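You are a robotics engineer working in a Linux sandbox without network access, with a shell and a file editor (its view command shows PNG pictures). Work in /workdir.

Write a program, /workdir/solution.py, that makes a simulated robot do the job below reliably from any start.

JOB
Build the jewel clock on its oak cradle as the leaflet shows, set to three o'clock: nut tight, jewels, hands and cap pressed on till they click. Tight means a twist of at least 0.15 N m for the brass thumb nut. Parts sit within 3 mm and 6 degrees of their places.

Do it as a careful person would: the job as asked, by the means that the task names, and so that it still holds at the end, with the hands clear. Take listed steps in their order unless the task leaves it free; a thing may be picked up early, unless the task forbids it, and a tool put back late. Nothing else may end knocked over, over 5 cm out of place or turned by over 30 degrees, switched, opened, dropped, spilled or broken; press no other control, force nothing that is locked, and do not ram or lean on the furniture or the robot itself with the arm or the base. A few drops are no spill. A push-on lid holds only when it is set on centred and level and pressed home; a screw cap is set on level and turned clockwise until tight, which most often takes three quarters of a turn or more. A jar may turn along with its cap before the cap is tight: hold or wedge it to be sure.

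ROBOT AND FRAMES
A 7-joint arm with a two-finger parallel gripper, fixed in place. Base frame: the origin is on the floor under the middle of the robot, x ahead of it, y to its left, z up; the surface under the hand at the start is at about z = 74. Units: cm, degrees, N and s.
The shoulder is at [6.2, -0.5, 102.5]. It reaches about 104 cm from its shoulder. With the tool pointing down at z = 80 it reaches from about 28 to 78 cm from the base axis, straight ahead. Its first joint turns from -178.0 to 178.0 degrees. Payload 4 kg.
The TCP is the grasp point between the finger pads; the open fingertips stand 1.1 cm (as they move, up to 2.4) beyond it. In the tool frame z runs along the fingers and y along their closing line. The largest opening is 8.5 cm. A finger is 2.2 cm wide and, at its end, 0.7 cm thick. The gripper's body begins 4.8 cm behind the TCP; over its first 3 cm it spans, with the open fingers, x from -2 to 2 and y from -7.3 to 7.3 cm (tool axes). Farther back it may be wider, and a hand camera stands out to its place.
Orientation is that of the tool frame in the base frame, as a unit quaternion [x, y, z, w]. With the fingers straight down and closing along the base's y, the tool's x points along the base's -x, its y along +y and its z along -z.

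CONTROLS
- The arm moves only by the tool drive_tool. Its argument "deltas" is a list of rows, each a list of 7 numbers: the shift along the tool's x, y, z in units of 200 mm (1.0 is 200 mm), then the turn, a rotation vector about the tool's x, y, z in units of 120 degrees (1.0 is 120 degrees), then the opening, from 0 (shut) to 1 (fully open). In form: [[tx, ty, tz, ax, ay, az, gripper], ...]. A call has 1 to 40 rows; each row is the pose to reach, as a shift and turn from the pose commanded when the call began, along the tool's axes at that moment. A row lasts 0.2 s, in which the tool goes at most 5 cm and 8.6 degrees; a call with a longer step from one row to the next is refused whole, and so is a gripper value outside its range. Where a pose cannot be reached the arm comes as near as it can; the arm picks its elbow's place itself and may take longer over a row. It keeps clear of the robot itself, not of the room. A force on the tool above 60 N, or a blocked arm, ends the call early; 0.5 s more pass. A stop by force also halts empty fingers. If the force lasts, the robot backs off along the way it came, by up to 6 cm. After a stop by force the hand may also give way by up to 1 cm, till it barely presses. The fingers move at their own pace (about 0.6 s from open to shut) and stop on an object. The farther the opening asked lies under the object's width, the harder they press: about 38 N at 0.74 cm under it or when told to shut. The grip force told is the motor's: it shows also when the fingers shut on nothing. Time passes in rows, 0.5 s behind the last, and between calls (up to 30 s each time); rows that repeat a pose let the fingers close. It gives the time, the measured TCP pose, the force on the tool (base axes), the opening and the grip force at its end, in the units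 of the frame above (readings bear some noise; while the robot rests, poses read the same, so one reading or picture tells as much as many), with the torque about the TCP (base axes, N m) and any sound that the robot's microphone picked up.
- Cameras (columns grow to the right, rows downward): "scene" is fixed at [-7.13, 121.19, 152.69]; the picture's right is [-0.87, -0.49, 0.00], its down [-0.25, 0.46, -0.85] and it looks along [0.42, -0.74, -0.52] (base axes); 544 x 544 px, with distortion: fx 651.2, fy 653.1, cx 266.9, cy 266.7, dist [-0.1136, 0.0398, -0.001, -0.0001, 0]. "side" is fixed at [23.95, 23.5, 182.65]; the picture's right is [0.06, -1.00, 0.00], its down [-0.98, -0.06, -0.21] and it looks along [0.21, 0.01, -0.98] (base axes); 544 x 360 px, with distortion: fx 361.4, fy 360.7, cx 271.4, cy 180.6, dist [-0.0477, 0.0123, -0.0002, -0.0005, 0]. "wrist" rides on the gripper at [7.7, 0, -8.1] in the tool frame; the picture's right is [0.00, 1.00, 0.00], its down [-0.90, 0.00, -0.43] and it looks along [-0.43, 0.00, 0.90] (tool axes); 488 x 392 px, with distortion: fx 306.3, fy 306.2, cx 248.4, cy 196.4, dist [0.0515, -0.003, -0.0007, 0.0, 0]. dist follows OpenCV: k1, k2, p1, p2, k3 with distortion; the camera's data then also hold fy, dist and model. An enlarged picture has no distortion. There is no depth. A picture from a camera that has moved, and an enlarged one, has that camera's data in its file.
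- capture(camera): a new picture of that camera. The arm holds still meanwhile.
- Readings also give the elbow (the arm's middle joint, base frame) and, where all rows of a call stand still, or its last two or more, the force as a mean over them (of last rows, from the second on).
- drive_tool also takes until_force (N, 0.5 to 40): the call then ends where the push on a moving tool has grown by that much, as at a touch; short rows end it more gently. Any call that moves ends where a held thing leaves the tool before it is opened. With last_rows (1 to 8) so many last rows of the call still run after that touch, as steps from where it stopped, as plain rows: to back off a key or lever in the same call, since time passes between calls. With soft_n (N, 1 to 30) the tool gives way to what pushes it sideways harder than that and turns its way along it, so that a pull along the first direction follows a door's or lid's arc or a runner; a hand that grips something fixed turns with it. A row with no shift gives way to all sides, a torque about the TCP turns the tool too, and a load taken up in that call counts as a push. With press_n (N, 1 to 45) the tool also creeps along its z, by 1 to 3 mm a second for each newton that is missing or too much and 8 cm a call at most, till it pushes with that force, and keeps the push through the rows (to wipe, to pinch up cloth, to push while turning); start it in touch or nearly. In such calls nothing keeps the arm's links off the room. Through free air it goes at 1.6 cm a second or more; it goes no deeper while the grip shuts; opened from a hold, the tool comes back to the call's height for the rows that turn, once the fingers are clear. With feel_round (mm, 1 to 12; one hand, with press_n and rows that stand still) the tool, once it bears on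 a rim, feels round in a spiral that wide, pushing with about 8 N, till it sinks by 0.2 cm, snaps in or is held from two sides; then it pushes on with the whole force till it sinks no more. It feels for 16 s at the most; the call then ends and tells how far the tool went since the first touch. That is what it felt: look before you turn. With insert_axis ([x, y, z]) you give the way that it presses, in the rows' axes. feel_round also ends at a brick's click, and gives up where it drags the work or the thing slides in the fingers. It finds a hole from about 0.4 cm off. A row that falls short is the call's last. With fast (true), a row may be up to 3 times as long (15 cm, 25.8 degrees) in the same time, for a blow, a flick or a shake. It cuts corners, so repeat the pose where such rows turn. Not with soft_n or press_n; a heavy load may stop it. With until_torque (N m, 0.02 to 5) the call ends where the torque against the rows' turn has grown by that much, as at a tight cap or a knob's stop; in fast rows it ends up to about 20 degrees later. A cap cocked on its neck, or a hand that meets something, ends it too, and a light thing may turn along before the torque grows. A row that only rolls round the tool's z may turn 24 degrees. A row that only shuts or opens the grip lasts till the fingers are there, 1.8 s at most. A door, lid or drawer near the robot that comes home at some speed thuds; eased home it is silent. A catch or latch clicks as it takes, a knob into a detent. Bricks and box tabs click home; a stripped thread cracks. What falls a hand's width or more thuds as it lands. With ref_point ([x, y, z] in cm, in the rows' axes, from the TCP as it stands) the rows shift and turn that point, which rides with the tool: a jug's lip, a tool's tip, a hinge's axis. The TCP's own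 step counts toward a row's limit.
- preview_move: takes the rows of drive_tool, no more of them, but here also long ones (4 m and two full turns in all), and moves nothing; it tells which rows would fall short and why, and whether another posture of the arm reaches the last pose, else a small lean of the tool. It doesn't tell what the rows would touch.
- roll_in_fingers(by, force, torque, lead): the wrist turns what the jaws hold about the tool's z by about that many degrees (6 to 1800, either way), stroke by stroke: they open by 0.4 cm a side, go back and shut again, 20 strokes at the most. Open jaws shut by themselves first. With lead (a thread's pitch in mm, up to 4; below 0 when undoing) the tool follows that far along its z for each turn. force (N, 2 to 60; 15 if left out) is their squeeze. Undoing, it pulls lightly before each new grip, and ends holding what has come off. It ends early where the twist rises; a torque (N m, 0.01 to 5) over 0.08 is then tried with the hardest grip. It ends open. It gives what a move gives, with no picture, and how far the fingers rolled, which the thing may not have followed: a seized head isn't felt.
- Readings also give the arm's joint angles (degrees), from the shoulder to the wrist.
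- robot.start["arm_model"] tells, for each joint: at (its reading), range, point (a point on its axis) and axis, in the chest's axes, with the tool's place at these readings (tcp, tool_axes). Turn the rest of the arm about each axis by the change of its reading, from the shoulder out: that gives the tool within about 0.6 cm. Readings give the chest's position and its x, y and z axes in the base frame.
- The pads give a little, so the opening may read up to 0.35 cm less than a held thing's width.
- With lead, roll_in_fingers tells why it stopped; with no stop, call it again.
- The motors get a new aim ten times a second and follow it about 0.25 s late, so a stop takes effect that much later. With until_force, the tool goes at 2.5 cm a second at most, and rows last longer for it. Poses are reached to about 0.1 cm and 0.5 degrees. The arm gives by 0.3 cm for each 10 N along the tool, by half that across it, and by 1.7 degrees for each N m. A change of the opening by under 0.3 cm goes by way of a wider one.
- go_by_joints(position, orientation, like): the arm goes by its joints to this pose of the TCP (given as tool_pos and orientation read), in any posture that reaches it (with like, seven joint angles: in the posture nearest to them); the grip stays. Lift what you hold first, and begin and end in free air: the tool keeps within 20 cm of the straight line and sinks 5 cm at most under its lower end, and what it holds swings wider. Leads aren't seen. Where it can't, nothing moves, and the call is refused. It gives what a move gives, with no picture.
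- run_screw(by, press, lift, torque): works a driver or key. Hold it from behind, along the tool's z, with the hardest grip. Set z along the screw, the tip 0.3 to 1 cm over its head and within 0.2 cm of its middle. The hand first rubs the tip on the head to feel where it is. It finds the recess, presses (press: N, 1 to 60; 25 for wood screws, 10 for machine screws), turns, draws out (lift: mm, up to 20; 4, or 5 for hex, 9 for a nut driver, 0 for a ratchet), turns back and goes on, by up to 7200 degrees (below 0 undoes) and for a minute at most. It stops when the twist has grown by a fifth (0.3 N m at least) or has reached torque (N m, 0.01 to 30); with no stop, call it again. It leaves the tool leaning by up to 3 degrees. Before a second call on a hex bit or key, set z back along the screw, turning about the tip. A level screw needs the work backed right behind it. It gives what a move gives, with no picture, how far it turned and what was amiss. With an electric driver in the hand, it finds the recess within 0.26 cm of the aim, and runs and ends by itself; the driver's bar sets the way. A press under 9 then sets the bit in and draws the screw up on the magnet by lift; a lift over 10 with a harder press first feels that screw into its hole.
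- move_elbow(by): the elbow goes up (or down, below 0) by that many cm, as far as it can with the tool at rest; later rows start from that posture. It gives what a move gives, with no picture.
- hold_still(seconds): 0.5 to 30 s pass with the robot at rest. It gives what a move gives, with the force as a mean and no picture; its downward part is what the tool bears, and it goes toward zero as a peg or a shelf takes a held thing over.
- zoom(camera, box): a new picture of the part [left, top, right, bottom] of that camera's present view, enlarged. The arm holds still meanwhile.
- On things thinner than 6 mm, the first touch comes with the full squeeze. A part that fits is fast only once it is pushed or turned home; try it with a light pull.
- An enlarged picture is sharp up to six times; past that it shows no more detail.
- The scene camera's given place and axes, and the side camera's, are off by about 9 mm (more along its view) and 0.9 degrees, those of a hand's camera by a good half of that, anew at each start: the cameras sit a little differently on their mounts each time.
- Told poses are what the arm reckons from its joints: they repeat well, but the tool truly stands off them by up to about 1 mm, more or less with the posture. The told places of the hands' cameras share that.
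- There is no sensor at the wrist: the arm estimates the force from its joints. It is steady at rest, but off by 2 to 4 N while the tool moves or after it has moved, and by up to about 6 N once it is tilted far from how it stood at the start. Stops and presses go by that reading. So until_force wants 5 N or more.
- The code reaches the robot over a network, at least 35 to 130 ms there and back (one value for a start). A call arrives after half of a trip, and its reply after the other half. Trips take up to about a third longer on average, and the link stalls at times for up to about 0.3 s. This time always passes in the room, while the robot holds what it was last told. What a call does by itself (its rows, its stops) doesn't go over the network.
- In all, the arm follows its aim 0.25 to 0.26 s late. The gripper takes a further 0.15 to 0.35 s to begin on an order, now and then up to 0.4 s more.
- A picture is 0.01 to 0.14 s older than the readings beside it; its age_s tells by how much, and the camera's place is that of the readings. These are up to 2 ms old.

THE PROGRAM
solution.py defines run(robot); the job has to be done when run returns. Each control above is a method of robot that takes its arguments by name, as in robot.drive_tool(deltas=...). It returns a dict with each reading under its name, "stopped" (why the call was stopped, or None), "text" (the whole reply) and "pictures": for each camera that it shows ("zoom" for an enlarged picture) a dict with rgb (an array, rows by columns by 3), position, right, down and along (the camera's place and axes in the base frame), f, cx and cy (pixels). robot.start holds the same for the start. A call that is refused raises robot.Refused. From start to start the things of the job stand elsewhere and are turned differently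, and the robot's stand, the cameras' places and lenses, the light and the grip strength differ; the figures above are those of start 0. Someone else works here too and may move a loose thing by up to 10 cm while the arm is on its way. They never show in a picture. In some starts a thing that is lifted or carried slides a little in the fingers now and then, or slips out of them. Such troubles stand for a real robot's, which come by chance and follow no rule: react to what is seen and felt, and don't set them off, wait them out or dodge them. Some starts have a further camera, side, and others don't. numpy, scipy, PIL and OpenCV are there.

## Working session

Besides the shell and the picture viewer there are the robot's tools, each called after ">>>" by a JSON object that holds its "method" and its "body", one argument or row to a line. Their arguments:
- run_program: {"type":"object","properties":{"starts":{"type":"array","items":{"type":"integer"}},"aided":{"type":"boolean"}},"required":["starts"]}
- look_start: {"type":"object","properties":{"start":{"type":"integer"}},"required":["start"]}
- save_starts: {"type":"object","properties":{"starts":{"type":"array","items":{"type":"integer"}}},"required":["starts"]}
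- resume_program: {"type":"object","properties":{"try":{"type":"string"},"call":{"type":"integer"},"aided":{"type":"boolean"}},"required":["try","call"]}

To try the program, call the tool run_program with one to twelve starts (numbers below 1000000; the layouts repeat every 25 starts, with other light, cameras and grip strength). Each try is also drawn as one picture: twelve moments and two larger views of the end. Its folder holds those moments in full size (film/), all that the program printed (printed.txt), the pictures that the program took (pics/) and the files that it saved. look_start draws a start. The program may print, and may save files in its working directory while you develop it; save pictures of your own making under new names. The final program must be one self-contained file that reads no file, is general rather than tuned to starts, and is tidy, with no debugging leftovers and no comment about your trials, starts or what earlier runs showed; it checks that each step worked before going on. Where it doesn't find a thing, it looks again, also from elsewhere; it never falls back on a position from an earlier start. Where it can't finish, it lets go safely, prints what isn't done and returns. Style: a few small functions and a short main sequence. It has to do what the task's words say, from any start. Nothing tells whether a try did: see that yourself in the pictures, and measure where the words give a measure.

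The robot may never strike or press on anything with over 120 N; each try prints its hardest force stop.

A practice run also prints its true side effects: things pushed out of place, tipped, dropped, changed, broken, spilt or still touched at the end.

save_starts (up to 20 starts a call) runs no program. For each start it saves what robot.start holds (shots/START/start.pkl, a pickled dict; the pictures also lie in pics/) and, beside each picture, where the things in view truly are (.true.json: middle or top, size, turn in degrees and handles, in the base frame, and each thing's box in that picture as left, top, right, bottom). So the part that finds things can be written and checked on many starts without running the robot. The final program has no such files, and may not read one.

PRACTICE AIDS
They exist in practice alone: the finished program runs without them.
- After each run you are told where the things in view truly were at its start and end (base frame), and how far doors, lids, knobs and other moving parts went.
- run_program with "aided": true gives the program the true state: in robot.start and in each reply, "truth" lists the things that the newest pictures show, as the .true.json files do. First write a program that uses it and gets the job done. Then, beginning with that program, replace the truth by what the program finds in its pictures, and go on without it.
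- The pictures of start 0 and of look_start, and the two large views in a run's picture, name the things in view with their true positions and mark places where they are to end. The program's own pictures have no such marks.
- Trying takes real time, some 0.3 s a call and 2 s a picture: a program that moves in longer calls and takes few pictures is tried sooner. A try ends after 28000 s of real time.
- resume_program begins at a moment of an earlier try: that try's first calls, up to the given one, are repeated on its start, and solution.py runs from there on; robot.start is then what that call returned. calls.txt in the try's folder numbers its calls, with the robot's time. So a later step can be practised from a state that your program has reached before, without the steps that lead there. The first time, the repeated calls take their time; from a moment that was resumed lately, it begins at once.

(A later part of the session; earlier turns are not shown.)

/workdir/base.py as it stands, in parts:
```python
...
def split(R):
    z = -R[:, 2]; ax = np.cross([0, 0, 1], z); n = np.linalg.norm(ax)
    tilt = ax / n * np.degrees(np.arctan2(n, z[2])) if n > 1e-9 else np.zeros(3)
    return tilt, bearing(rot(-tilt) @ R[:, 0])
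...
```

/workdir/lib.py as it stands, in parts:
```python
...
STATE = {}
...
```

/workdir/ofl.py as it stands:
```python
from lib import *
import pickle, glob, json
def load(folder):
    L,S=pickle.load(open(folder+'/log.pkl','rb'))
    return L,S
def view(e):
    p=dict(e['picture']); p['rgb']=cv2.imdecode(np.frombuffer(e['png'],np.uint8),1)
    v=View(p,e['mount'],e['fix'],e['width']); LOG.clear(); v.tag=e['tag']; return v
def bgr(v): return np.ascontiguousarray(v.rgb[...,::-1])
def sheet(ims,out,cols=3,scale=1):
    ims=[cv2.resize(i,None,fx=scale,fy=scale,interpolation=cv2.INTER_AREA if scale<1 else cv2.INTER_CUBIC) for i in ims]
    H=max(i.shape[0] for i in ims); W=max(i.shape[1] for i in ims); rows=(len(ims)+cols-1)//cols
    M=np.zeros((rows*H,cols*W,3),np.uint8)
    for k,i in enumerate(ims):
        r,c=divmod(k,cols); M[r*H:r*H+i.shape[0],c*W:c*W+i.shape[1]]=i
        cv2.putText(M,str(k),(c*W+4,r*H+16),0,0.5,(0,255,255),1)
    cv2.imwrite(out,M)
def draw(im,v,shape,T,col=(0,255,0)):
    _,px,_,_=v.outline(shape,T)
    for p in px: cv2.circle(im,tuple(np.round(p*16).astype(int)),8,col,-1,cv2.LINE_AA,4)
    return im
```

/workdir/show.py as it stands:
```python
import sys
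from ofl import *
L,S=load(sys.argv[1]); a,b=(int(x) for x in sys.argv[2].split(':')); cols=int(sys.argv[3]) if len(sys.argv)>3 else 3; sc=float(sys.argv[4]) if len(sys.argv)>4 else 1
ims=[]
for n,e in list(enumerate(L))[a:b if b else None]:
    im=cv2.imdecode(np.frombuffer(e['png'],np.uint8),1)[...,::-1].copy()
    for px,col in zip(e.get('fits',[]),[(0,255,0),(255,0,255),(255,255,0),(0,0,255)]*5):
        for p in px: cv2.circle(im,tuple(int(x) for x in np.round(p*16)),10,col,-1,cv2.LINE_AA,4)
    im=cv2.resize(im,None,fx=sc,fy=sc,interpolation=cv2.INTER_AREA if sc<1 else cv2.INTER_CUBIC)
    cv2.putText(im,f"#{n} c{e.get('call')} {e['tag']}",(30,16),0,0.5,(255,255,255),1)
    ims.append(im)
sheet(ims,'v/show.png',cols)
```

>>> {"method": "run_program", "body": {
  "starts": [26,27,28,29,30,31,32,33,34,36]
}}

```text
start 26: the program ran to its end; ended at 123 s after 111 calls; force stops 0; side effects: none; picture: runs/012_start26/film.png
truly, at the start (base frame, cm): black clock movement middle [22.6, 40.2, 78.5], turned 161.0 degrees; red rubber ring middle [20.5, 47.4, 76.1], turned -45.0 degrees; cream clock face middle [29.3, 61.8, 75.7], turned -45.0 degrees; silver washer middle [16.3, 51.6, 76.1], turned -45.0 degrees; brass thumb nut middle [8.9, 68.2, 74.4], turned -174.0 degrees; red jewel middle [71.6, 13.8, 75.7], turned 167.0 degrees; orange jewel middle [64.3, 26.0, 75.7], turned 63.0 degrees; yellow jewel middle [32.6, 32.7, 75.7], turned -85.0 degrees; green jewel middle [54.2, 16.3, 75.7], turned 130.0 degrees; blue jewel middle [68.2, 18.5, 75.7], turned -157.0 degrees; purple jewel middle [65.5, 36.1, 75.7], turned -172.0 degrees; red jewel middle [77.2, 22.1, 75.7], turned 16.0 degrees; orange jewel middle [64.9, 6.2, 75.7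], turned 17.0 degrees; yellow jewel middle [60.7, 23.1, 75.7], turned -60.0 degrees; green jewel middle [59.2, 47.0, 75.7], turned -40.0 degrees; blue jewel middle [47.7, 11.4, 75.0], turned -48.0 degrees
truly, at the end (base frame, cm): black clock movement middle [22.6, 40.2, 78.5], turned 161.0 degrees; red rubber ring middle [20.5, 47.4, 76.1], turned -45.0 degrees; cream clock face middle [29.3, 61.8, 75.7], turned -45.0 degrees; silver washer middle [16.3, 51.6, 76.1], turned -45.0 degrees; brass thumb nut middle [8.9, 68.2, 74.4], turned -174.0 degrees; red jewel middle [71.6, 13.8, 75.7], turned 167.0 degrees; orange jewel middle [64.3, 26.0, 75.7], turned 63.0 degrees; yellow jewel middle [32.6, 32.7, 75.7], turned -85.0 degrees; green jewel middle [54.2, 16.3, 75.7], turned 130.0 degrees; blue jewel middle [68.2, 18.5, 75.7], turned -157.0 degrees; purple jewel middle [65.5, 36.1, 75.7], turned -172.0 degrees; red jewel middle [77.2, 22.1, 75.7], turned 16.0 degrees; orange jewel middle [64.9, 6.2, 75.7], turned 17.0 degrees; yellow jewel middle [60.7, 23.1, 75.7], turned -60.0 degrees; green jewel middle [59.2, 47.0, 75.7], turned -40.0 degrees; blue jewel middle [47.7, 11.4, 75.0], turned -48.0 degrees
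[14] calibrated [-0.39 -0.4  -0.27 -0.08  0.22 -0.48  0.04  0.45  0.34  0.47] 0.61
[18] calibrated [-0.39 -0.4  -0.25 -0.08  0.22 -0.48  0.05  0.45  0.32  0.47] 0.61
[111] 123.2 169.61 [84.9, 60.4, -22.4, 40.5, 19.5, 81.6, -12.1]

start 27: the program ran to its end; ended at 118 s after 111 calls; force stops 0; side effects: none; picture: runs/012_start27/film.png
truly, at the start (base frame, cm): black clock movement middle [39.6, 26.5, 78.2], turned -151.0 degrees; red rubber ring middle [27.6, 47.4, 76.1], turned -45.0 degrees; cream clock face middle [38.1, 58.2, 75.7], turned 133.0 degrees; silver washer middle [23.3, 51.6, 76.1], turned -45.0 degrees; brass thumb nut middle [30.5, 39.2, 75.3], turned -56.0 degrees; red jewel middle [51.9, 21.8, 75.7], turned -38.0 degrees; orange jewel middle [61.3, 3.4, 74.8], turned -110.0 degrees; yellow jewel middle [58.2, 20.6, 75.7], turned -56.0 degrees; green jewel middle [75.3, 23.4, 75.7], turned 17.0 degrees; blue jewel middle [74.8, 9.9, 75.7], turned -35.0 degrees; purple jewel middle [85.3, 23.3, 75.7], turned -79.0 degrees; red jewel middle [49.1, 50.5, 75.7], turned 45.0 degrees; orange jewel middle [48.1, 24.0, 75.7], turned 38.0 degrees; yellow jewel middle [55.1, 9.3, 74.8], turned -74.0 degrees; green jewel middle [64.2, 0.5, 74.8], turned 141.0 degrees; blue jewel middle [67.9, 22.9, 75.7], turned -33.0 degrees
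truly, at the end (base frame, cm): black clock movement middle [39.6, 26.5, 78.2], turned -151.0 degrees; red rubber ring middle [27.6, 47.4, 76.1], turned -45.0 degrees; cream clock face middle [38.1, 58.2, 75.7], turned 133.0 degrees; silver washer middle [23.3, 51.6, 76.1], turned -45.0 degrees; brass thumb nut middle [30.5, 39.2, 75.3], turned -56.0 degrees; red jewel middle [51.9, 21.8, 75.7], turned -38.0 degrees; orange jewel middle [61.3, 3.4, 74.8], turned -110.0 degrees; yellow jewel middle [58.2, 20.6, 75.7], turned -56.0 degrees; green jewel middle [75.3, 23.4, 75.7], turned 17.0 degrees; blue jewel middle [74.8, 9.9, 75.7], turned -35.0 degrees; purple jewel middle [85.3, 23.3, 75.7], turned -79.0 degrees; red jewel middle [49.1, 50.5, 75.7], turned 45.0 degrees; orange jewel middle [48.1, 24.0, 75.7], turned 38.0 degrees; yellow jewel middle [55.1, 9.3, 74.8], turned -74.0 degrees; green jewel middle [64.2, 0.5, 74.8], turned 141.0 degrees; blue jewel middle [67.9, 22.9, 75.7], turned -33.0 degrees
[14] calibrated [ 0.08 -0.32  1.14 -0.2   0.36  0.3   0.42 -0.27 -1.23 -0.21] 0.36
[18] calibrated [ 0.08 -0.34  1.21 -0.18  0.36  0.3   0.43 -0.26 -1.31 -0.21] 0.43
[111] 117.9 167.73 [62.1, 41.6, -27.6, 78.2, 19.9, 65.0, -20.7]

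start 28: the program ran to its end; ended at 120 s after 111 calls; force stops 0; side effects: none; picture: runs/012_start28/film.png
truly, at the start (base frame, cm): black clock movement middle [47.3, 40.3, 78.5], turned -117.0 degrees; red rubber ring middle [48.0, 49.0, 76.1], turned -90.0 degrees; cream clock face middle [64.4, 53.0, 75.7], turned -90.0 degrees; silver washer middle [48.0, 55.0, 76.1], turned -90.0 degrees; brass thumb nut middle [51.6, 52.5, 75.3], turned 154.0 degrees; red jewel middle [68.9, 10.2, 75.7], turned -120.0 degrees; orange jewel middle [72.8, 0.0, 75.7], turned -174.0 degrees; yellow jewel middle [42.3, -8.0, 74.8], turned 27.0 degrees; green jewel middle [72.8, 4.5, 75.7], turned -172.0 degrees; blue jewel middle [53.5, -4.3, 75.7], turned 47.0 degrees; purple jewel middle [63.6, 9.9, 75.7], turned 156.0 degrees; red jewel middle [40.8, 29.6, 74.8], turned 67.0 degrees; orange jewel middle [40.6, 12.1, 74.8], turned 136.0 degrees; yellow jewel middle [52.8, 2.4, 75.7], turned 114.0 degrees; green jewel middle [68.8, 4.2, 75.7], turned -172.0 degrees; blue jewel middle [63.4, 1.0, 75.7], turned -71.0 degrees
truly, at the end (base frame, cm): black clock movement middle [47.3, 40.3, 78.5], turned -117.0 degrees; red rubber ring middle [48.0, 49.0, 76.1], turned -90.0 degrees; cream clock face middle [64.4, 53.0, 75.7], turned -90.0 degrees; silver washer middle [48.0, 55.0, 76.1], turned -90.0 degrees; brass thumb nut middle [51.6, 52.5, 75.3], turned 154.0 degrees; red jewel middle [68.9, 10.2, 75.7], turned -120.0 degrees; orange jewel middle [72.8, 0.0, 75.7], turned -174.0 degrees; yellow jewel middle [42.3, -8.0, 74.8], turned 27.0 degrees; green jewel middle [72.8, 4.5, 75.7], turned -172.0 degrees; blue jewel middle [53.5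, -4.3, 75.7], turned 47.0 degrees; purple jewel middle [63.6, 9.9, 75.7], turned 156.0 degrees; red jewel middle [40.8, 29.6, 74.8], turned 67.0 degrees; orange jewel middle [40.6, 12.1, 74.8], turned 136.0 degrees; yellow jewel middle [52.8, 2.4, 75.7], turned 114.0 degrees; green jewel middle [68.8, 4.2, 75.7], turned -172.0 degrees; blue jewel middle [63.4, 1.0, 75.7], turned -71.0 degrees
[14] calibrated [-0.55 -0.08 -0.46 -0.06  0.17 -0.24 -0.22  0.27  0.49  0.26] 0.45
[18] calibrated [-0.55 -0.1  -0.4  -0.04  0.17 -0.24 -0.22  0.27  0.43  0.26] 0.49
[111] 119.8 168.39 [56.1, 61.9, -1.3, 33.5, 1.2, 84.8, -4.4]

start 29: the program ran to its end; ended at 108 s after 111 calls; force stops 0; side effects: none; picture: runs/012_start29/film.png
truly, at the start (base frame, cm): black clock movement middle [2.8, 67.3, 78.3], turned -137.0 degrees; red rubber ring middle [13.4, 54.4, 76.1], turned -45.0 degrees; cream clock face middle [22.2, 68.9, 75.7], turned -45.0 degrees; silver washer middle [9.2, 58.7, 76.1], turned -45.0 degrees; brass thumb nut middle [-1.7, 73.5, 74.4], turned -159.0 degrees; red jewel middle [32.9, 24.6, 74.8], turned -118.0 degrees; orange jewel middle [56.1, 6.2, 75.7], turned -147.0 degrees; yellow jewel middle [69.7, 27.4, 75.7], turned 126.0 degrees; green jewel middle [61.7, 27.2, 75.7], turned -4.0 degrees; blue jewel middle [41.6, 25.7, 75.7], turned -28.0 degrees; purple jewel middle [50.9, 9.1, 74.8], turned 61.0 degrees; red jewel middle [35.8, 30.0, 75.7], turned 78.0 degrees; orange jewel middle [57.8, 22.2, 75.7], turned -13.0 degrees; yellow jewel middle [66.8, 39.2, 75.7], turned 123.0 degrees; green jewel middle [51.3, 55.3, 75.7], turned -81.0 degrees; blue jewel middle [58.5, 9.6, 75.7], turned -105.0 degrees
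truly, at the end (base frame, cm): black clock movement middle [2.8, 67.3, 78.3], turned -137.0 degrees; red rubber ring middle [13.4, 54.4, 76.1], turned -45.0 degrees; cream clock face middle [22.2, 68.9, 75.7], turned -45.0 degrees; silver washer middle [9.2, 58.7, 76.1], turned -45.0 degrees; brass thumb nut middle [-1.7, 73.5, 74.4], turned -159.0 degrees; red jewel middle [32.9, 24.6, 74.8], turned -118.0 degrees; orange jewel middle [56.1, 6.2, 75.7], turned -147.0 degrees; yellow jewel middle [69.7, 27.4, 75.7], turned 126.0 degrees; green jewel middle [61.7, 27.2, 75.7], turned -4.0 degrees; blue jewel middle [41.6, 25.7, 75.7], turned -28.0 degrees; purple jewel middle [50.9, 9.1, 74.8], turned 61.0 degrees; red jewel middle [35.8, 30.0, 75.7], turned 78.0 degrees; orange jewel middle [57.8, 22.2, 75.7], turned -13.0 degrees; yellow jewel middle [66.8, 39.2, 75.7], turned 123.0 degrees; green jewel middle [51.3, 55.3, 75.7], turned -81.0 degrees; blue jewel middle [58.5, 9.6, 75.7], turned -105.0 degrees
[14] calibrated [ 0.32 -0.03  0.41  0.3  -0.66  0.62  0.11  0.17 -0.43 -0.72] 0.4
[18] calibrated [ 0.32 -0.05  0.48  0.33 -0.65  0.61  0.12  0.17 -0.51 -0.71] 0.47
[111] 108.1 163.98 [100.2, 65.1, -1.5, 27.0, 2.0, 82.8, -5.3]

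start 30: the program ran to its end; ended at 118 s after 111 calls; force stops 0; side effects: none; picture: runs/012_start30/film.png
truly, at the start (base frame, cm): black clock movement middle [24.3, 53.3, 78.5], turned -45.0 degrees; red rubber ring middle [17.0, 58.0, 76.1], turned -45.0 degrees; cream clock face middle [25.0, 74.4, 75.7], turned 40.0 degrees; silver washer middle [12.7, 62.2, 76.1], turned -45.0 degrees; brass thumb nut middle [40.1, 66.7, 75.3], turned -83.0 degrees; red jewel middle [57.1, 31.0, 75.7], turned 20.0 degrees; orange jewel middle [34.0, 36.0, 75.7], turned -102.0 degrees; yellow jewel middle [75.3, 38.3, 75.7], turned 94.0 degrees; green jewel middle [53.4, 13.3, 75.0], turned -43.0 degrees; blue jewel middle [68.0, 26.2, 75.7], turned 61.0 degrees; purple jewel middle [50.2, 16.3, 74.8], turned 23.0 degrees; red jewel middle [67.5, 45.3, 75.7], turned 109.0 degrees; orange jewel middle [62.1, 9.0, 75.0], turned -131.0 degrees; yellow jewel middle [42.2, 24.3, 74.8], turned 53.0 degrees; green jewel middle [63.0, 13.2, 75.7], turned -69.0 degrees; blue jewel middle [50.9, 25.7, 75.7], turned -12.0 degrees
truly, at the end (base frame, cm): black clock movement middle [24.3, 53.3, 78.5], turned -45.0 degrees; red rubber ring middle [17.0, 58.0, 76.1], turned -45.0 degrees; cream clock face middle [25.0, 74.4, 75.7], turned 40.0 degrees; silver washer middle [12.7, 62.2, 76.1], turned -45.0 degrees; brass thumb nut middle [40.1, 66.7, 75.3], turned -83.0 degrees; red jewel middle [57.1, 31.0, 75.7], turned 20.0 degrees; orange jewel middle [34.0, 36.0, 75.7], turned -102.0 degrees; yellow jewel middle [75.3, 38.3, 75.7], turned 94.0 degrees; green jewel middle [53.4, 13.3, 75.0], turned -43.0 degrees; blue jewel middle [68.0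, 26.2, 75.7], turned 61.0 degrees; purple jewel middle [50.2, 16.3, 74.8], turned 23.0 degrees; red jewel middle [67.5, 45.3, 75.7], turned 109.0 degrees; orange jewel middle [62.1, 9.0, 75.0], turned -131.0 degrees; yellow jewel middle [42.2, 24.3, 74.8], turned 53.0 degrees; green jewel middle [63.0, 13.2, 75.7], turned -69.0 degrees; blue jewel middle [50.9, 25.7, 75.7], turned -12.0 degrees
[14] calibrated [-0.56 -0.39  0.34  0.51 -0.22  0.15  0.05  0.95 -0.23 -0.25] 0.82
[18] calibrated [-0.56 -0.42  0.44  0.56 -0.22  0.14  0.06  0.95 -0.35 -0.24] 0.88
[111] 117.6 160.51 [84.4, 49.9, -10.5, 58.1, 8.5, 72.6, -9.4]

start 31: the program ran to its end; ended at 109 s after 111 calls; force stops 0; side effects: none; picture: runs/012_start31/film.png
truly, at the start (base frame, cm): black clock movement middle [37.6, 21.6, 78.4], turned -83.0 degrees; red rubber ring middle [43.0, 54.0, 76.1], turned -90.0 degrees; cream clock face middle [61.5, 60.2, 75.7], turned -101.0 degrees; silver washer middle [43.0, 60.0, 76.1], turned -90.0 degrees; brass thumb nut middle [36.9, 53.6, 74.4], turned 0.0 degrees; red jewel middle [34.9, 11.0, 74.8], turned -138.0 degrees; orange jewel middle [56.4, 8.3, 75.7], turned -95.0 degrees; yellow jewel middle [61.7, -14.3, 74.8], turned 101.0 degrees; green jewel middle [65.6, -7.6, 75.7], turned 147.0 degrees; blue jewel middle [52.6, 17.3, 75.7], turned -51.0 degrees; purple jewel middle [35.9, 3.4, 74.8], turned -21.0 degrees; red jewel middle [41.7, 32.5, 75.7], turned -81.0 degrees; orange jewel middle [70.1, 21.0, 75.7], turned -147.0 degrees; yellow jewel middle [68.7, 11.7, 75.7], turned 21.0 degrees; green jewel middle [57.3, 42.3, 75.7], turned 138.0 degrees; blue jewel middle [35.9, 32.3, 74.8], turned 150.0 degrees
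truly, at the end (base frame, cm): black clock movement middle [37.6, 21.6, 78.4], turned -83.0 degrees; red rubber ring middle [43.0, 54.0, 76.1], turned -90.0 degrees; cream clock face middle [61.5, 60.2, 75.7], turned -101.0 degrees; silver washer middle [43.0, 60.0, 76.1], turned -90.0 degrees; brass thumb nut middle [36.9, 53.6, 74.4], turned 0.0 degrees; red jewel middle [34.9, 11.0, 74.8], turned -138.0 degrees; orange jewel middle [56.4, 8.3, 75.7], turned -95.0 degrees; yellow jewel middle [61.7, -14.3, 74.8], turned 101.0 degrees; green jewel middle [65.6, -7.6, 75.7], turned 147.0 degrees; blue jewel middle [52.6, 17.3, 75.7], turned -51.0 degrees; purple jewel middle [35.9, 3.4, 74.8], turned -21.0 degrees; red jewel middle [41.7, 32.5, 75.7], turned -81.0 degrees; orange jewel middle [70.1, 21.0, 75.7], turned -147.0 degrees; yellow jewel middle [68.7, 11.7, 75.7], turned 21.0 degrees; green jewel middle [57.3, 42.3, 75.7], turned 138.0 degrees; blue jewel middle [35.9, 32.3, 74.8], turned 150.0 degrees
[14] calibrated [-0.15  0.71 -0.68  0.   -0.1   0.1  -0.62 -0.22  0.68 -0.15] 0.58
[18] calibrated [-0.15  0.65 -0.54  0.02 -0.1   0.1  -0.62 -0.21  0.51 -0.15] 0.78
[111] 108.7 168.36 [61.3, 67.7, -6.4, 21.6, 5.9, 90.9, -5.3]

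start 32: the program ran to its end; ended at 129 s after 111 calls; force stops 0; side effects: none; picture: runs/012_start32/film.png
truly, at the start (base frame, cm): black clock movement middle [32.8, 34.9, 78.5], turned 132.0 degrees; red rubber ring middle [24.0, 50.9, 76.1], turned -45.0 degrees; cream clock face middle [32.8, 65.3, 75.7], turned -45.0 degrees; silver washer middle [19.8, 55.2, 76.1], turned -45.0 degrees; brass thumb nut middle [36.1, 51.2, 75.3], turned -125.0 degrees; red jewel middle [73.9, 14.8, 75.7], turned -72.0 degrees; orange jewel middle [68.2, 24.3, 75.7], turned 41.0 degrees; yellow jewel middle [78.2, 27.3, 75.7], turned 74.0 degrees; green jewel middle [49.8, 14.4, 74.8], turned 145.0 degrees; blue jewel middle [61.3, 28.4, 75.7], turned -179.0 degrees; purple jewel middle [47.3, 25.2, 75.7], turned 15.0 degrees; red jewel middle [58.0, 14.3, 75.7], turned -98.0 degrees; orange jewel middle [76.2, 9.1, 75.0], turned 56.0 degrees; yellow jewel middle [56.9, 21.3, 75.7], turned -178.0 degrees; green jewel middle [63.9, 8.6, 75.7], turned -90.0 degrees; blue jewel middle [38.5, 31.3, 75.7], turned -177.0 degrees
truly, at the end (base frame, cm): black clock movement middle [32.8, 34.9, 78.5], turned 132.0 degrees; red rubber ring middle [24.0, 50.9, 76.1], turned -45.0 degrees; cream clock face middle [32.8, 65.3, 75.7], turned -45.0 degrees; silver washer middle [19.8, 55.2, 76.1], turned -45.0 degrees; brass thumb nut middle [36.1, 51.2, 75.3], turned -125.0 degrees; red jewel middle [73.9, 14.8, 75.7], turned -72.0 degrees; orange jewel middle [68.2, 24.3, 75.7], turned 41.0 degrees; yellow jewel middle [78.2, 27.3, 75.7], turned 74.0 degrees; green jewel middle [49.8, 14.4, 74.8], turned 145.0 degrees; blue jewel middle [61.3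, 28.4, 75.7], turned -179.0 degrees; purple jewel middle [47.3, 25.2, 75.7], turned 15.0 degrees; red jewel middle [58.0, 14.3, 75.7], turned -98.0 degrees; orange jewel middle [76.2, 9.1, 75.0], turned 56.0 degrees; yellow jewel middle [56.9, 21.3, 75.7], turned -178.0 degrees; green jewel middle [63.9, 8.6, 75.7], turned -90.0 degrees; blue jewel middle [38.5, 31.3, 75.7], turned -177.0 degrees
[14] calibrated [ 0.02  0.29  0.38  0.75  0.27 -0.09  0.33 -0.09 -0.08  0.22] 0.3
[18] calibrated [ 0.02  0.29  0.4   0.76  0.27 -0.09  0.33 -0.09 -0.09  0.22] 0.3
[111] 129.1 186.23 [66.7, 45.8, -28.6, 72.4, 21.9, 67.3, -20.9]

start 33: the program ran to its end; ended at 116 s after 111 calls; force stops 0; side effects: none; picture: runs/012_start33/film.png
truly, at the start (base frame, cm): black clock movement middle [41.9, 19.9, 78.2], turned 134.0 degrees; red rubber ring middle [48.0, 29.0, 76.1], turned -90.0 degrees; cream clock face middle [66.1, 31.7, 75.7], turned -10.0 degrees; silver washer middle [48.0, 35.0, 76.1], turned -90.0 degrees; brass thumb nut middle [56.5, 55.5, 74.4], turned -149.0 degrees; red jewel middle [72.1, -27.7, 75.7], turned 76.0 degrees; orange jewel middle [56.3, 17.5, 75.7], turned -40.0 degrees; yellow jewel middle [45.6, -33.0, 75.7], turned -90.0 degrees; green jewel middle [74.5, -18.4, 75.7], turned 179.0 degrees; blue jewel middle [59.9, -8.9, 75.7], turned 39.0 degrees; purple jewel middle [39.5, 5.9, 74.8], turned -42.0 degrees; red jewel middle [48.2, -12.8, 75.7], turned 85.0 degrees; orange jewel middle [63.6, -31.8, 75.7], turned 79.0 degrees; yellow jewel middle [45.0, -25.8, 75.7], turned -119.0 degrees; green jewel middle [52.0, -16.8, 75.7], turned 27.0 degrees; blue jewel middle [45.9, 1.8, 75.7], turned 172.0 degrees
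truly, at the end (base frame, cm): black clock movement middle [41.9, 19.9, 78.2], turned 134.0 degrees; red rubber ring middle [48.0, 29.0, 76.1], turned -90.0 degrees; cream clock face middle [66.1, 31.7, 75.7], turned -10.0 degrees; silver washer middle [48.0, 35.0, 76.1], turned -90.0 degrees; brass thumb nut middle [56.5, 55.5, 74.4], turned -149.0 degrees; red jewel middle [72.1, -27.7, 75.7], turned 76.0 degrees; orange jewel middle [56.3, 17.5, 75.7], turned -40.0 degrees; yellow jewel middle [45.6, -33.0, 75.7], turned -90.0 degrees; green jewel middle [74.5, -18.4, 75.7], turned 179.0 degrees; blue jewel middle [59.9, -8.9, 75.7], turned 39.0 degrees; purple jewel middle [39.5, 5.9, 74.8], turned -42.0 degrees; red jewel middle [48.2, -12.8, 75.7], turned 85.0 degrees; orange jewel middle [63.6, -31.8, 75.7], turned 79.0 degrees; yellow jewel middle [45.0, -25.8, 75.7], turned -119.0 degrees; green jewel middle [52.0, -16.8, 75.7], turned 27.0 degrees; blue jewel middle [45.9, 1.8, 75.7], turned 172.0 degrees
[14] calibrated [-0.07 -0.24  0.58 -0.09 -0.45 -0.08  0.03  0.39 -0.69  0.04] 0.34
[18] calibrated [-0.07 -0.24  0.59 -0.08 -0.45 -0.08  0.03  0.39 -0.7   0.04] 0.34
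[111] 115.7 171.14 [49.4, 58.5, -8.3, 42.4, 8.4, 69.5, -7.8]

start 34: the program ran to its end; ended at 111 s after 111 calls; force stops 0; side effects: none; picture: runs/012_start34/film.png
truly, at the start (base frame, cm): black clock movement middle [46.4, 25.6, 78.5], turned -135.0 degrees; red rubber ring middle [17.0, 58.0, 76.1], turned -45.0 degrees; cream clock face middle [25.7, 72.4, 75.7], turned -45.0 degrees; silver washer middle [12.7, 62.2, 76.1], turned -45.0 degrees; brass thumb nut middle [12.0, 67.8, 75.3], turned 145.0 degrees; red jewel middle [39.3, 34.4, 75.7], turned -15.0 degrees; orange jewel middle [52.6, 11.7, 74.8], turned 77.0 degrees; yellow jewel middle [72.6, 24.8, 75.7], turned 41.0 degrees; green jewel middle [61.0, 12.2, 75.7], turned -153.0 degrees; blue jewel middle [59.9, 31.2, 75.7], turned -130.0 degrees; purple jewel middle [29.4, 39.5, 75.7], turned 45.0 degrees; red jewel middle [65.2, 31.3, 75.7], turned 47.0 degrees; orange jewel middle [74.1, 31.1, 75.7], turned 21.0 degrees; yellow jewel middle [69.1, 35.1, 75.7], turned 48.0 degrees; green jewel middle [64.3, 46.7, 75.7], turned -74.0 degrees; blue jewel middle [23.5, 43.4, 74.8], turned -48.0 degrees
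truly, at the end (base frame, cm): black clock movement middle [46.4, 25.6, 78.5], turned -135.0 degrees; red rubber ring middle [17.0, 58.0, 76.1], turned -45.0 degrees; cream clock face middle [25.7, 72.4, 75.7], turned -45.0 degrees; silver washer middle [12.7, 62.2, 76.1], turned -45.0 degrees; brass thumb nut middle [12.0, 67.8, 75.3], turned 145.0 degrees; red jewel middle [39.3, 34.4, 75.7], turned -15.0 degrees; orange jewel middle [52.6, 11.7, 74.8], turned 77.0 degrees; yellow jewel middle [72.6, 24.8, 75.7], turned 41.0 degrees; green jewel middle [61.0, 12.2, 75.7], turned -153.0 degrees; blue jewel middle [59.9, 31.2, 75.7], turned -130.0 degrees; purple jewel middle [29.4, 39.5, 75.7], turned 45.0 degrees; red jewel middle [65.2, 31.3, 75.7], turned 47.0 degrees; orange jewel middle [74.1, 31.1, 75.7], turned 21.0 degrees; yellow jewel middle [69.1, 35.1, 75.7], turned 48.0 degrees; green jewel middle [64.3, 46.7, 75.7], turned -74.0 degrees; blue jewel middle [23.5, 43.4, 74.8], turned -48.0 degrees
[14] calibrated [-0.07 -0.29  1.04 -0.12 -0.16 -0.06  0.1   0.11 -1.19 -0.02] 0.74
[18] calibrated [-0.07 -0.24  0.91 -0.14 -0.17 -0.05  0.1   0.1  -1.05 -0.04] 0.84
[111] 110.6 170.23 [87.5, 61.0, -7.9, 34.9, 6.8, 84.2, -6.6]

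start 36: the program ran to its end; ended at 129 s after 111 calls; force stops 0; side effects: none; picture: runs/012_start36/film.png
truly, at the start (base frame, cm): black clock movement middle [28.7, 30.7, 78.2], turned 44.0 degrees; red rubber ring middle [27.6, 40.3, 76.1], turned -45.0 degrees; cream clock face middle [36.3, 54.7, 75.7], turned -45.0 degrees; silver washer middle [23.3, 44.5, 76.1], turned -45.0 degrees; brass thumb nut middle [35.9, 28.6, 75.3], turned -121.0 degrees; red jewel middle [74.3, 12.7, 75.7], turned -165.0 degrees; orange jewel middle [59.4, 7.2, 75.7], turned -132.0 degrees; yellow jewel middle [35.0, 21.4, 74.8], turned -38.0 degrees; green jewel middle [41.6, 14.8, 74.8], turned 121.0 degrees; blue jewel middle [85.3, 7.6, 75.7], turned -108.0 degrees; purple jewel middle [52.2, 47.4, 75.7], turned -40.0 degrees; red jewel middle [66.4, 38.4, 75.7], turned 10.0 degrees; orange jewel middle [65.2, 18.5, 75.7], turned -118.0 degrees; yellow jewel middle [67.5, 7.3, 75.7], turned -164.0 degrees; green jewel middle [61.9, 0.1, 75.7], turned -122.0 degrees; blue jewel middle [49.3, 15.2, 75.7], turned -100.0 degrees
truly, at the end (base frame, cm): black clock movement middle [28.7, 30.7, 78.2], turned 44.0 degrees; red rubber ring middle [27.6, 40.3, 76.1], turned -45.0 degrees; cream clock face middle [36.3, 54.7, 75.7], turned -45.0 degrees; silver washer middle [23.3, 44.5, 76.1], turned -45.0 degrees; brass thumb nut middle [35.9, 28.6, 75.3], turned -121.0 degrees; red jewel middle [74.3, 12.7, 75.7], turned -165.0 degrees; orange jewel middle [59.4, 7.2, 75.7], turned -132.0 degrees; yellow jewel middle [35.0, 21.4, 74.8], turned -38.0 degrees; green jewel middle [41.6, 14.8, 74.8], turned 121.0 degrees; blue jewel middle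 [85.3, 7.6, 75.7], turned -108.0 degrees; purple jewel middle [52.2, 47.4, 75.7], turned -40.0 degrees; red jewel middle [66.4, 38.4, 75.7], turned 10.0 degrees; orange jewel middle [65.2, 18.5, 75.7], turned -118.0 degrees; yellow jewel middle [67.5, 7.3, 75.7], turned -164.0 degrees; green jewel middle [61.9, 0.1, 75.7], turned -122.0 degrees; blue jewel middle [49.3, 15.2, 75.7], turned -100.0 degrees
[14] calibrated [-0.35 -0.6  -0.08 -0.07  0.   -0.09  0.28  0.48  0.03  0.09] 0.4
[18] calibrated [-0.35 -0.6  -0.07 -0.06  0.   -0.09  0.28  0.48  0.02  0.1 ] 0.4
[111] 129.2 167.98 [73.8, 30.8, -1.2, 95.8, 0.9, 53.5, -7.0]
```

```bash
cd /workdir
cat > t6.py <<'EOF'
from ofl import *
import sys
ims=[]
for s in (26,27,28,29,30,31,32,33,34,36):
    L,S=load(f'runs/012_start{s}')
    for kind,p,n in S['spots']:
        if kind in sys.argv[1].split(','):
            for k in range(int(sys.argv[4])):
                im=cv2.imdecode(np.frombuffer(L[n+k]['png'],np.uint8),1)[...,::-1].copy(); cv2.putText(im,f'{s} {kind}',(60,30),0,0.9,(255,255,255),2); ims.append(im)
sheet(ims,'v/a.png',int(sys.argv[2]),float(sys.argv[3]))
EOF
python3 t6.py hand 5 0.8 1
```

```text
(no output)
```

View /workdir/v/a.png

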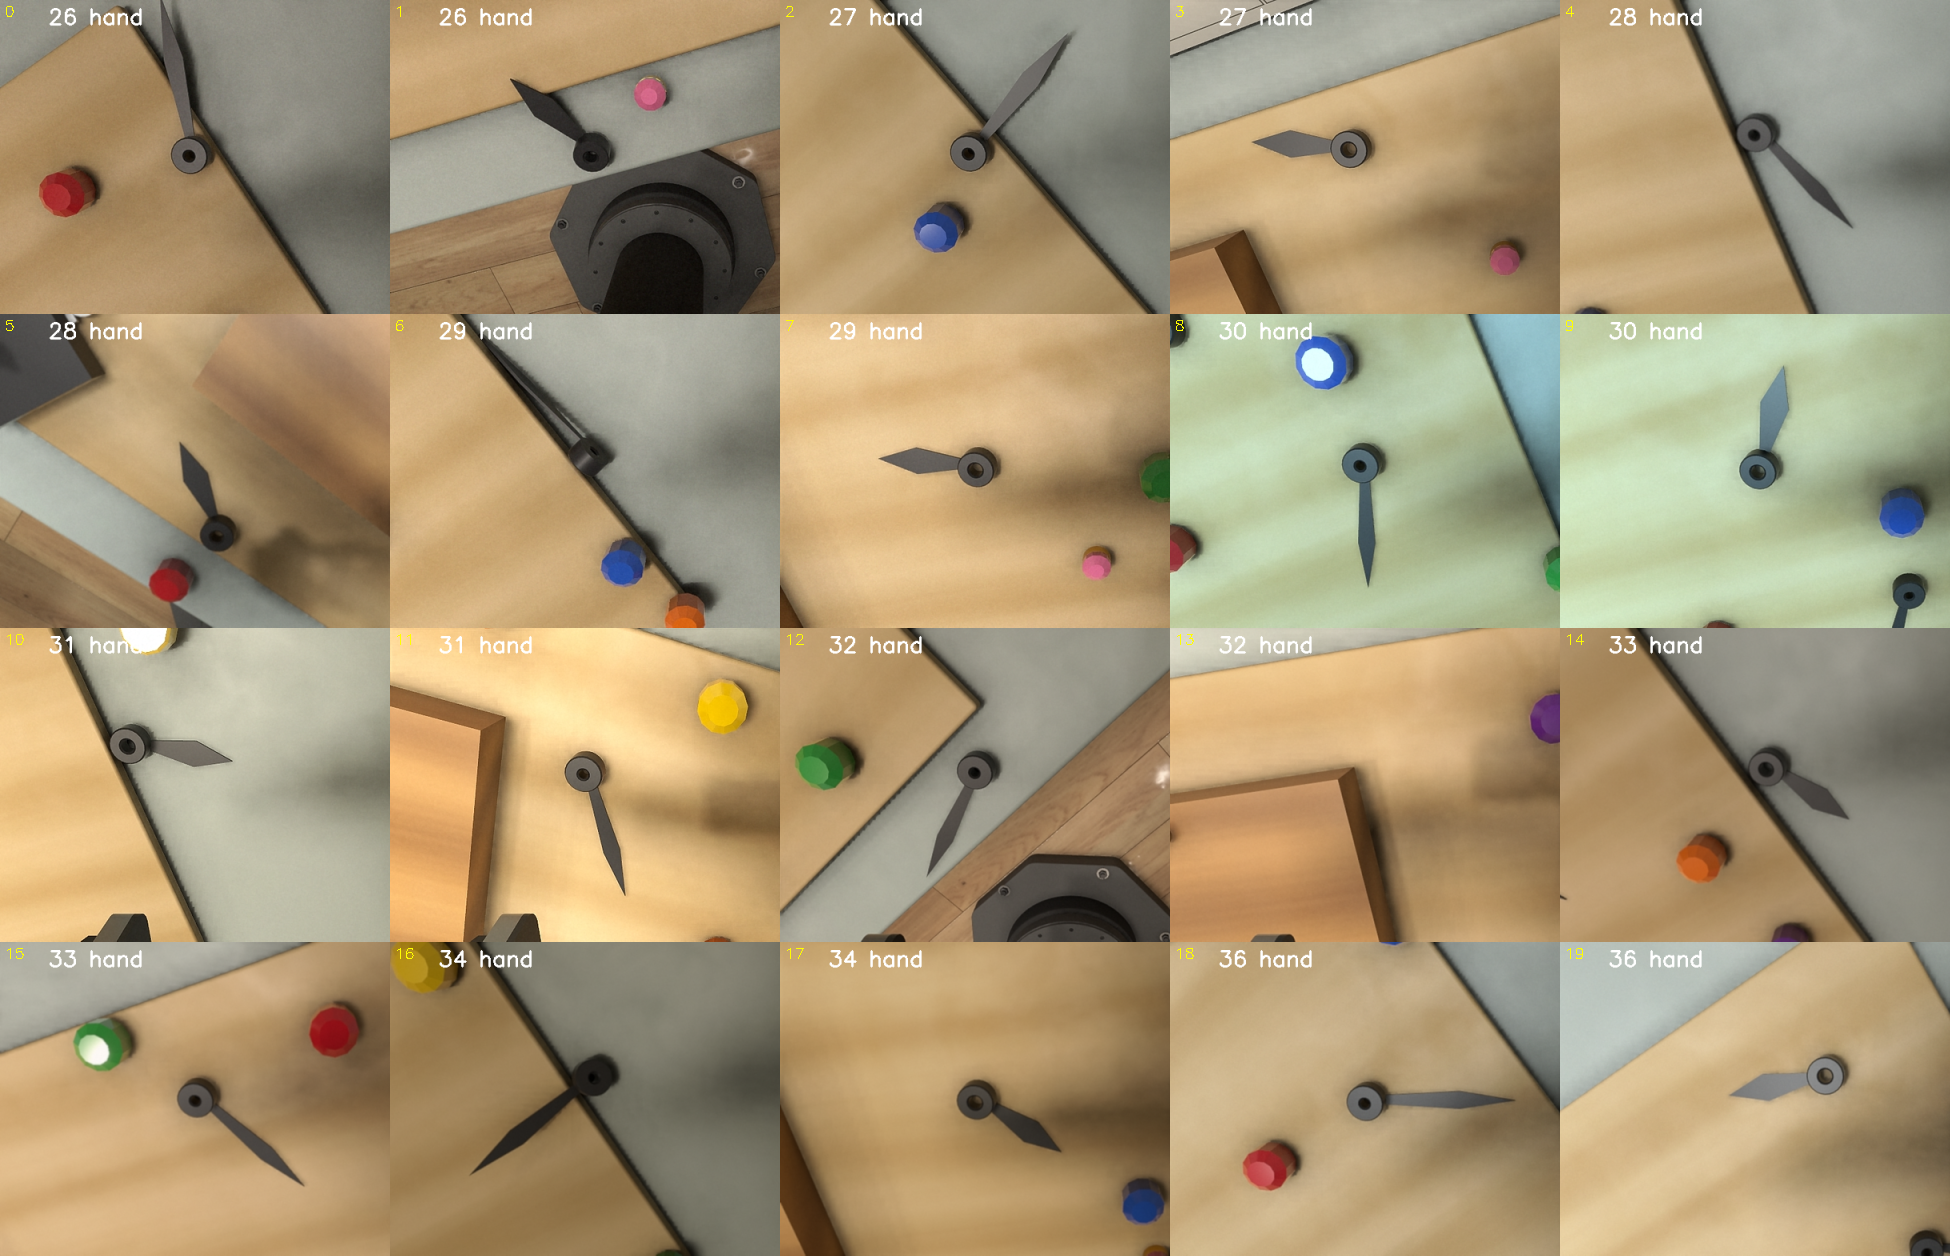

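```bash
cd /workdir && python3 t6.py cap,nut,ring,washer,movement,face 10 0.4 1; cp v/a.png v/b.png; python3 t6.py red,orange,yellow,green,blue,purple 12 0.33 1
```

```text
(no output)
```

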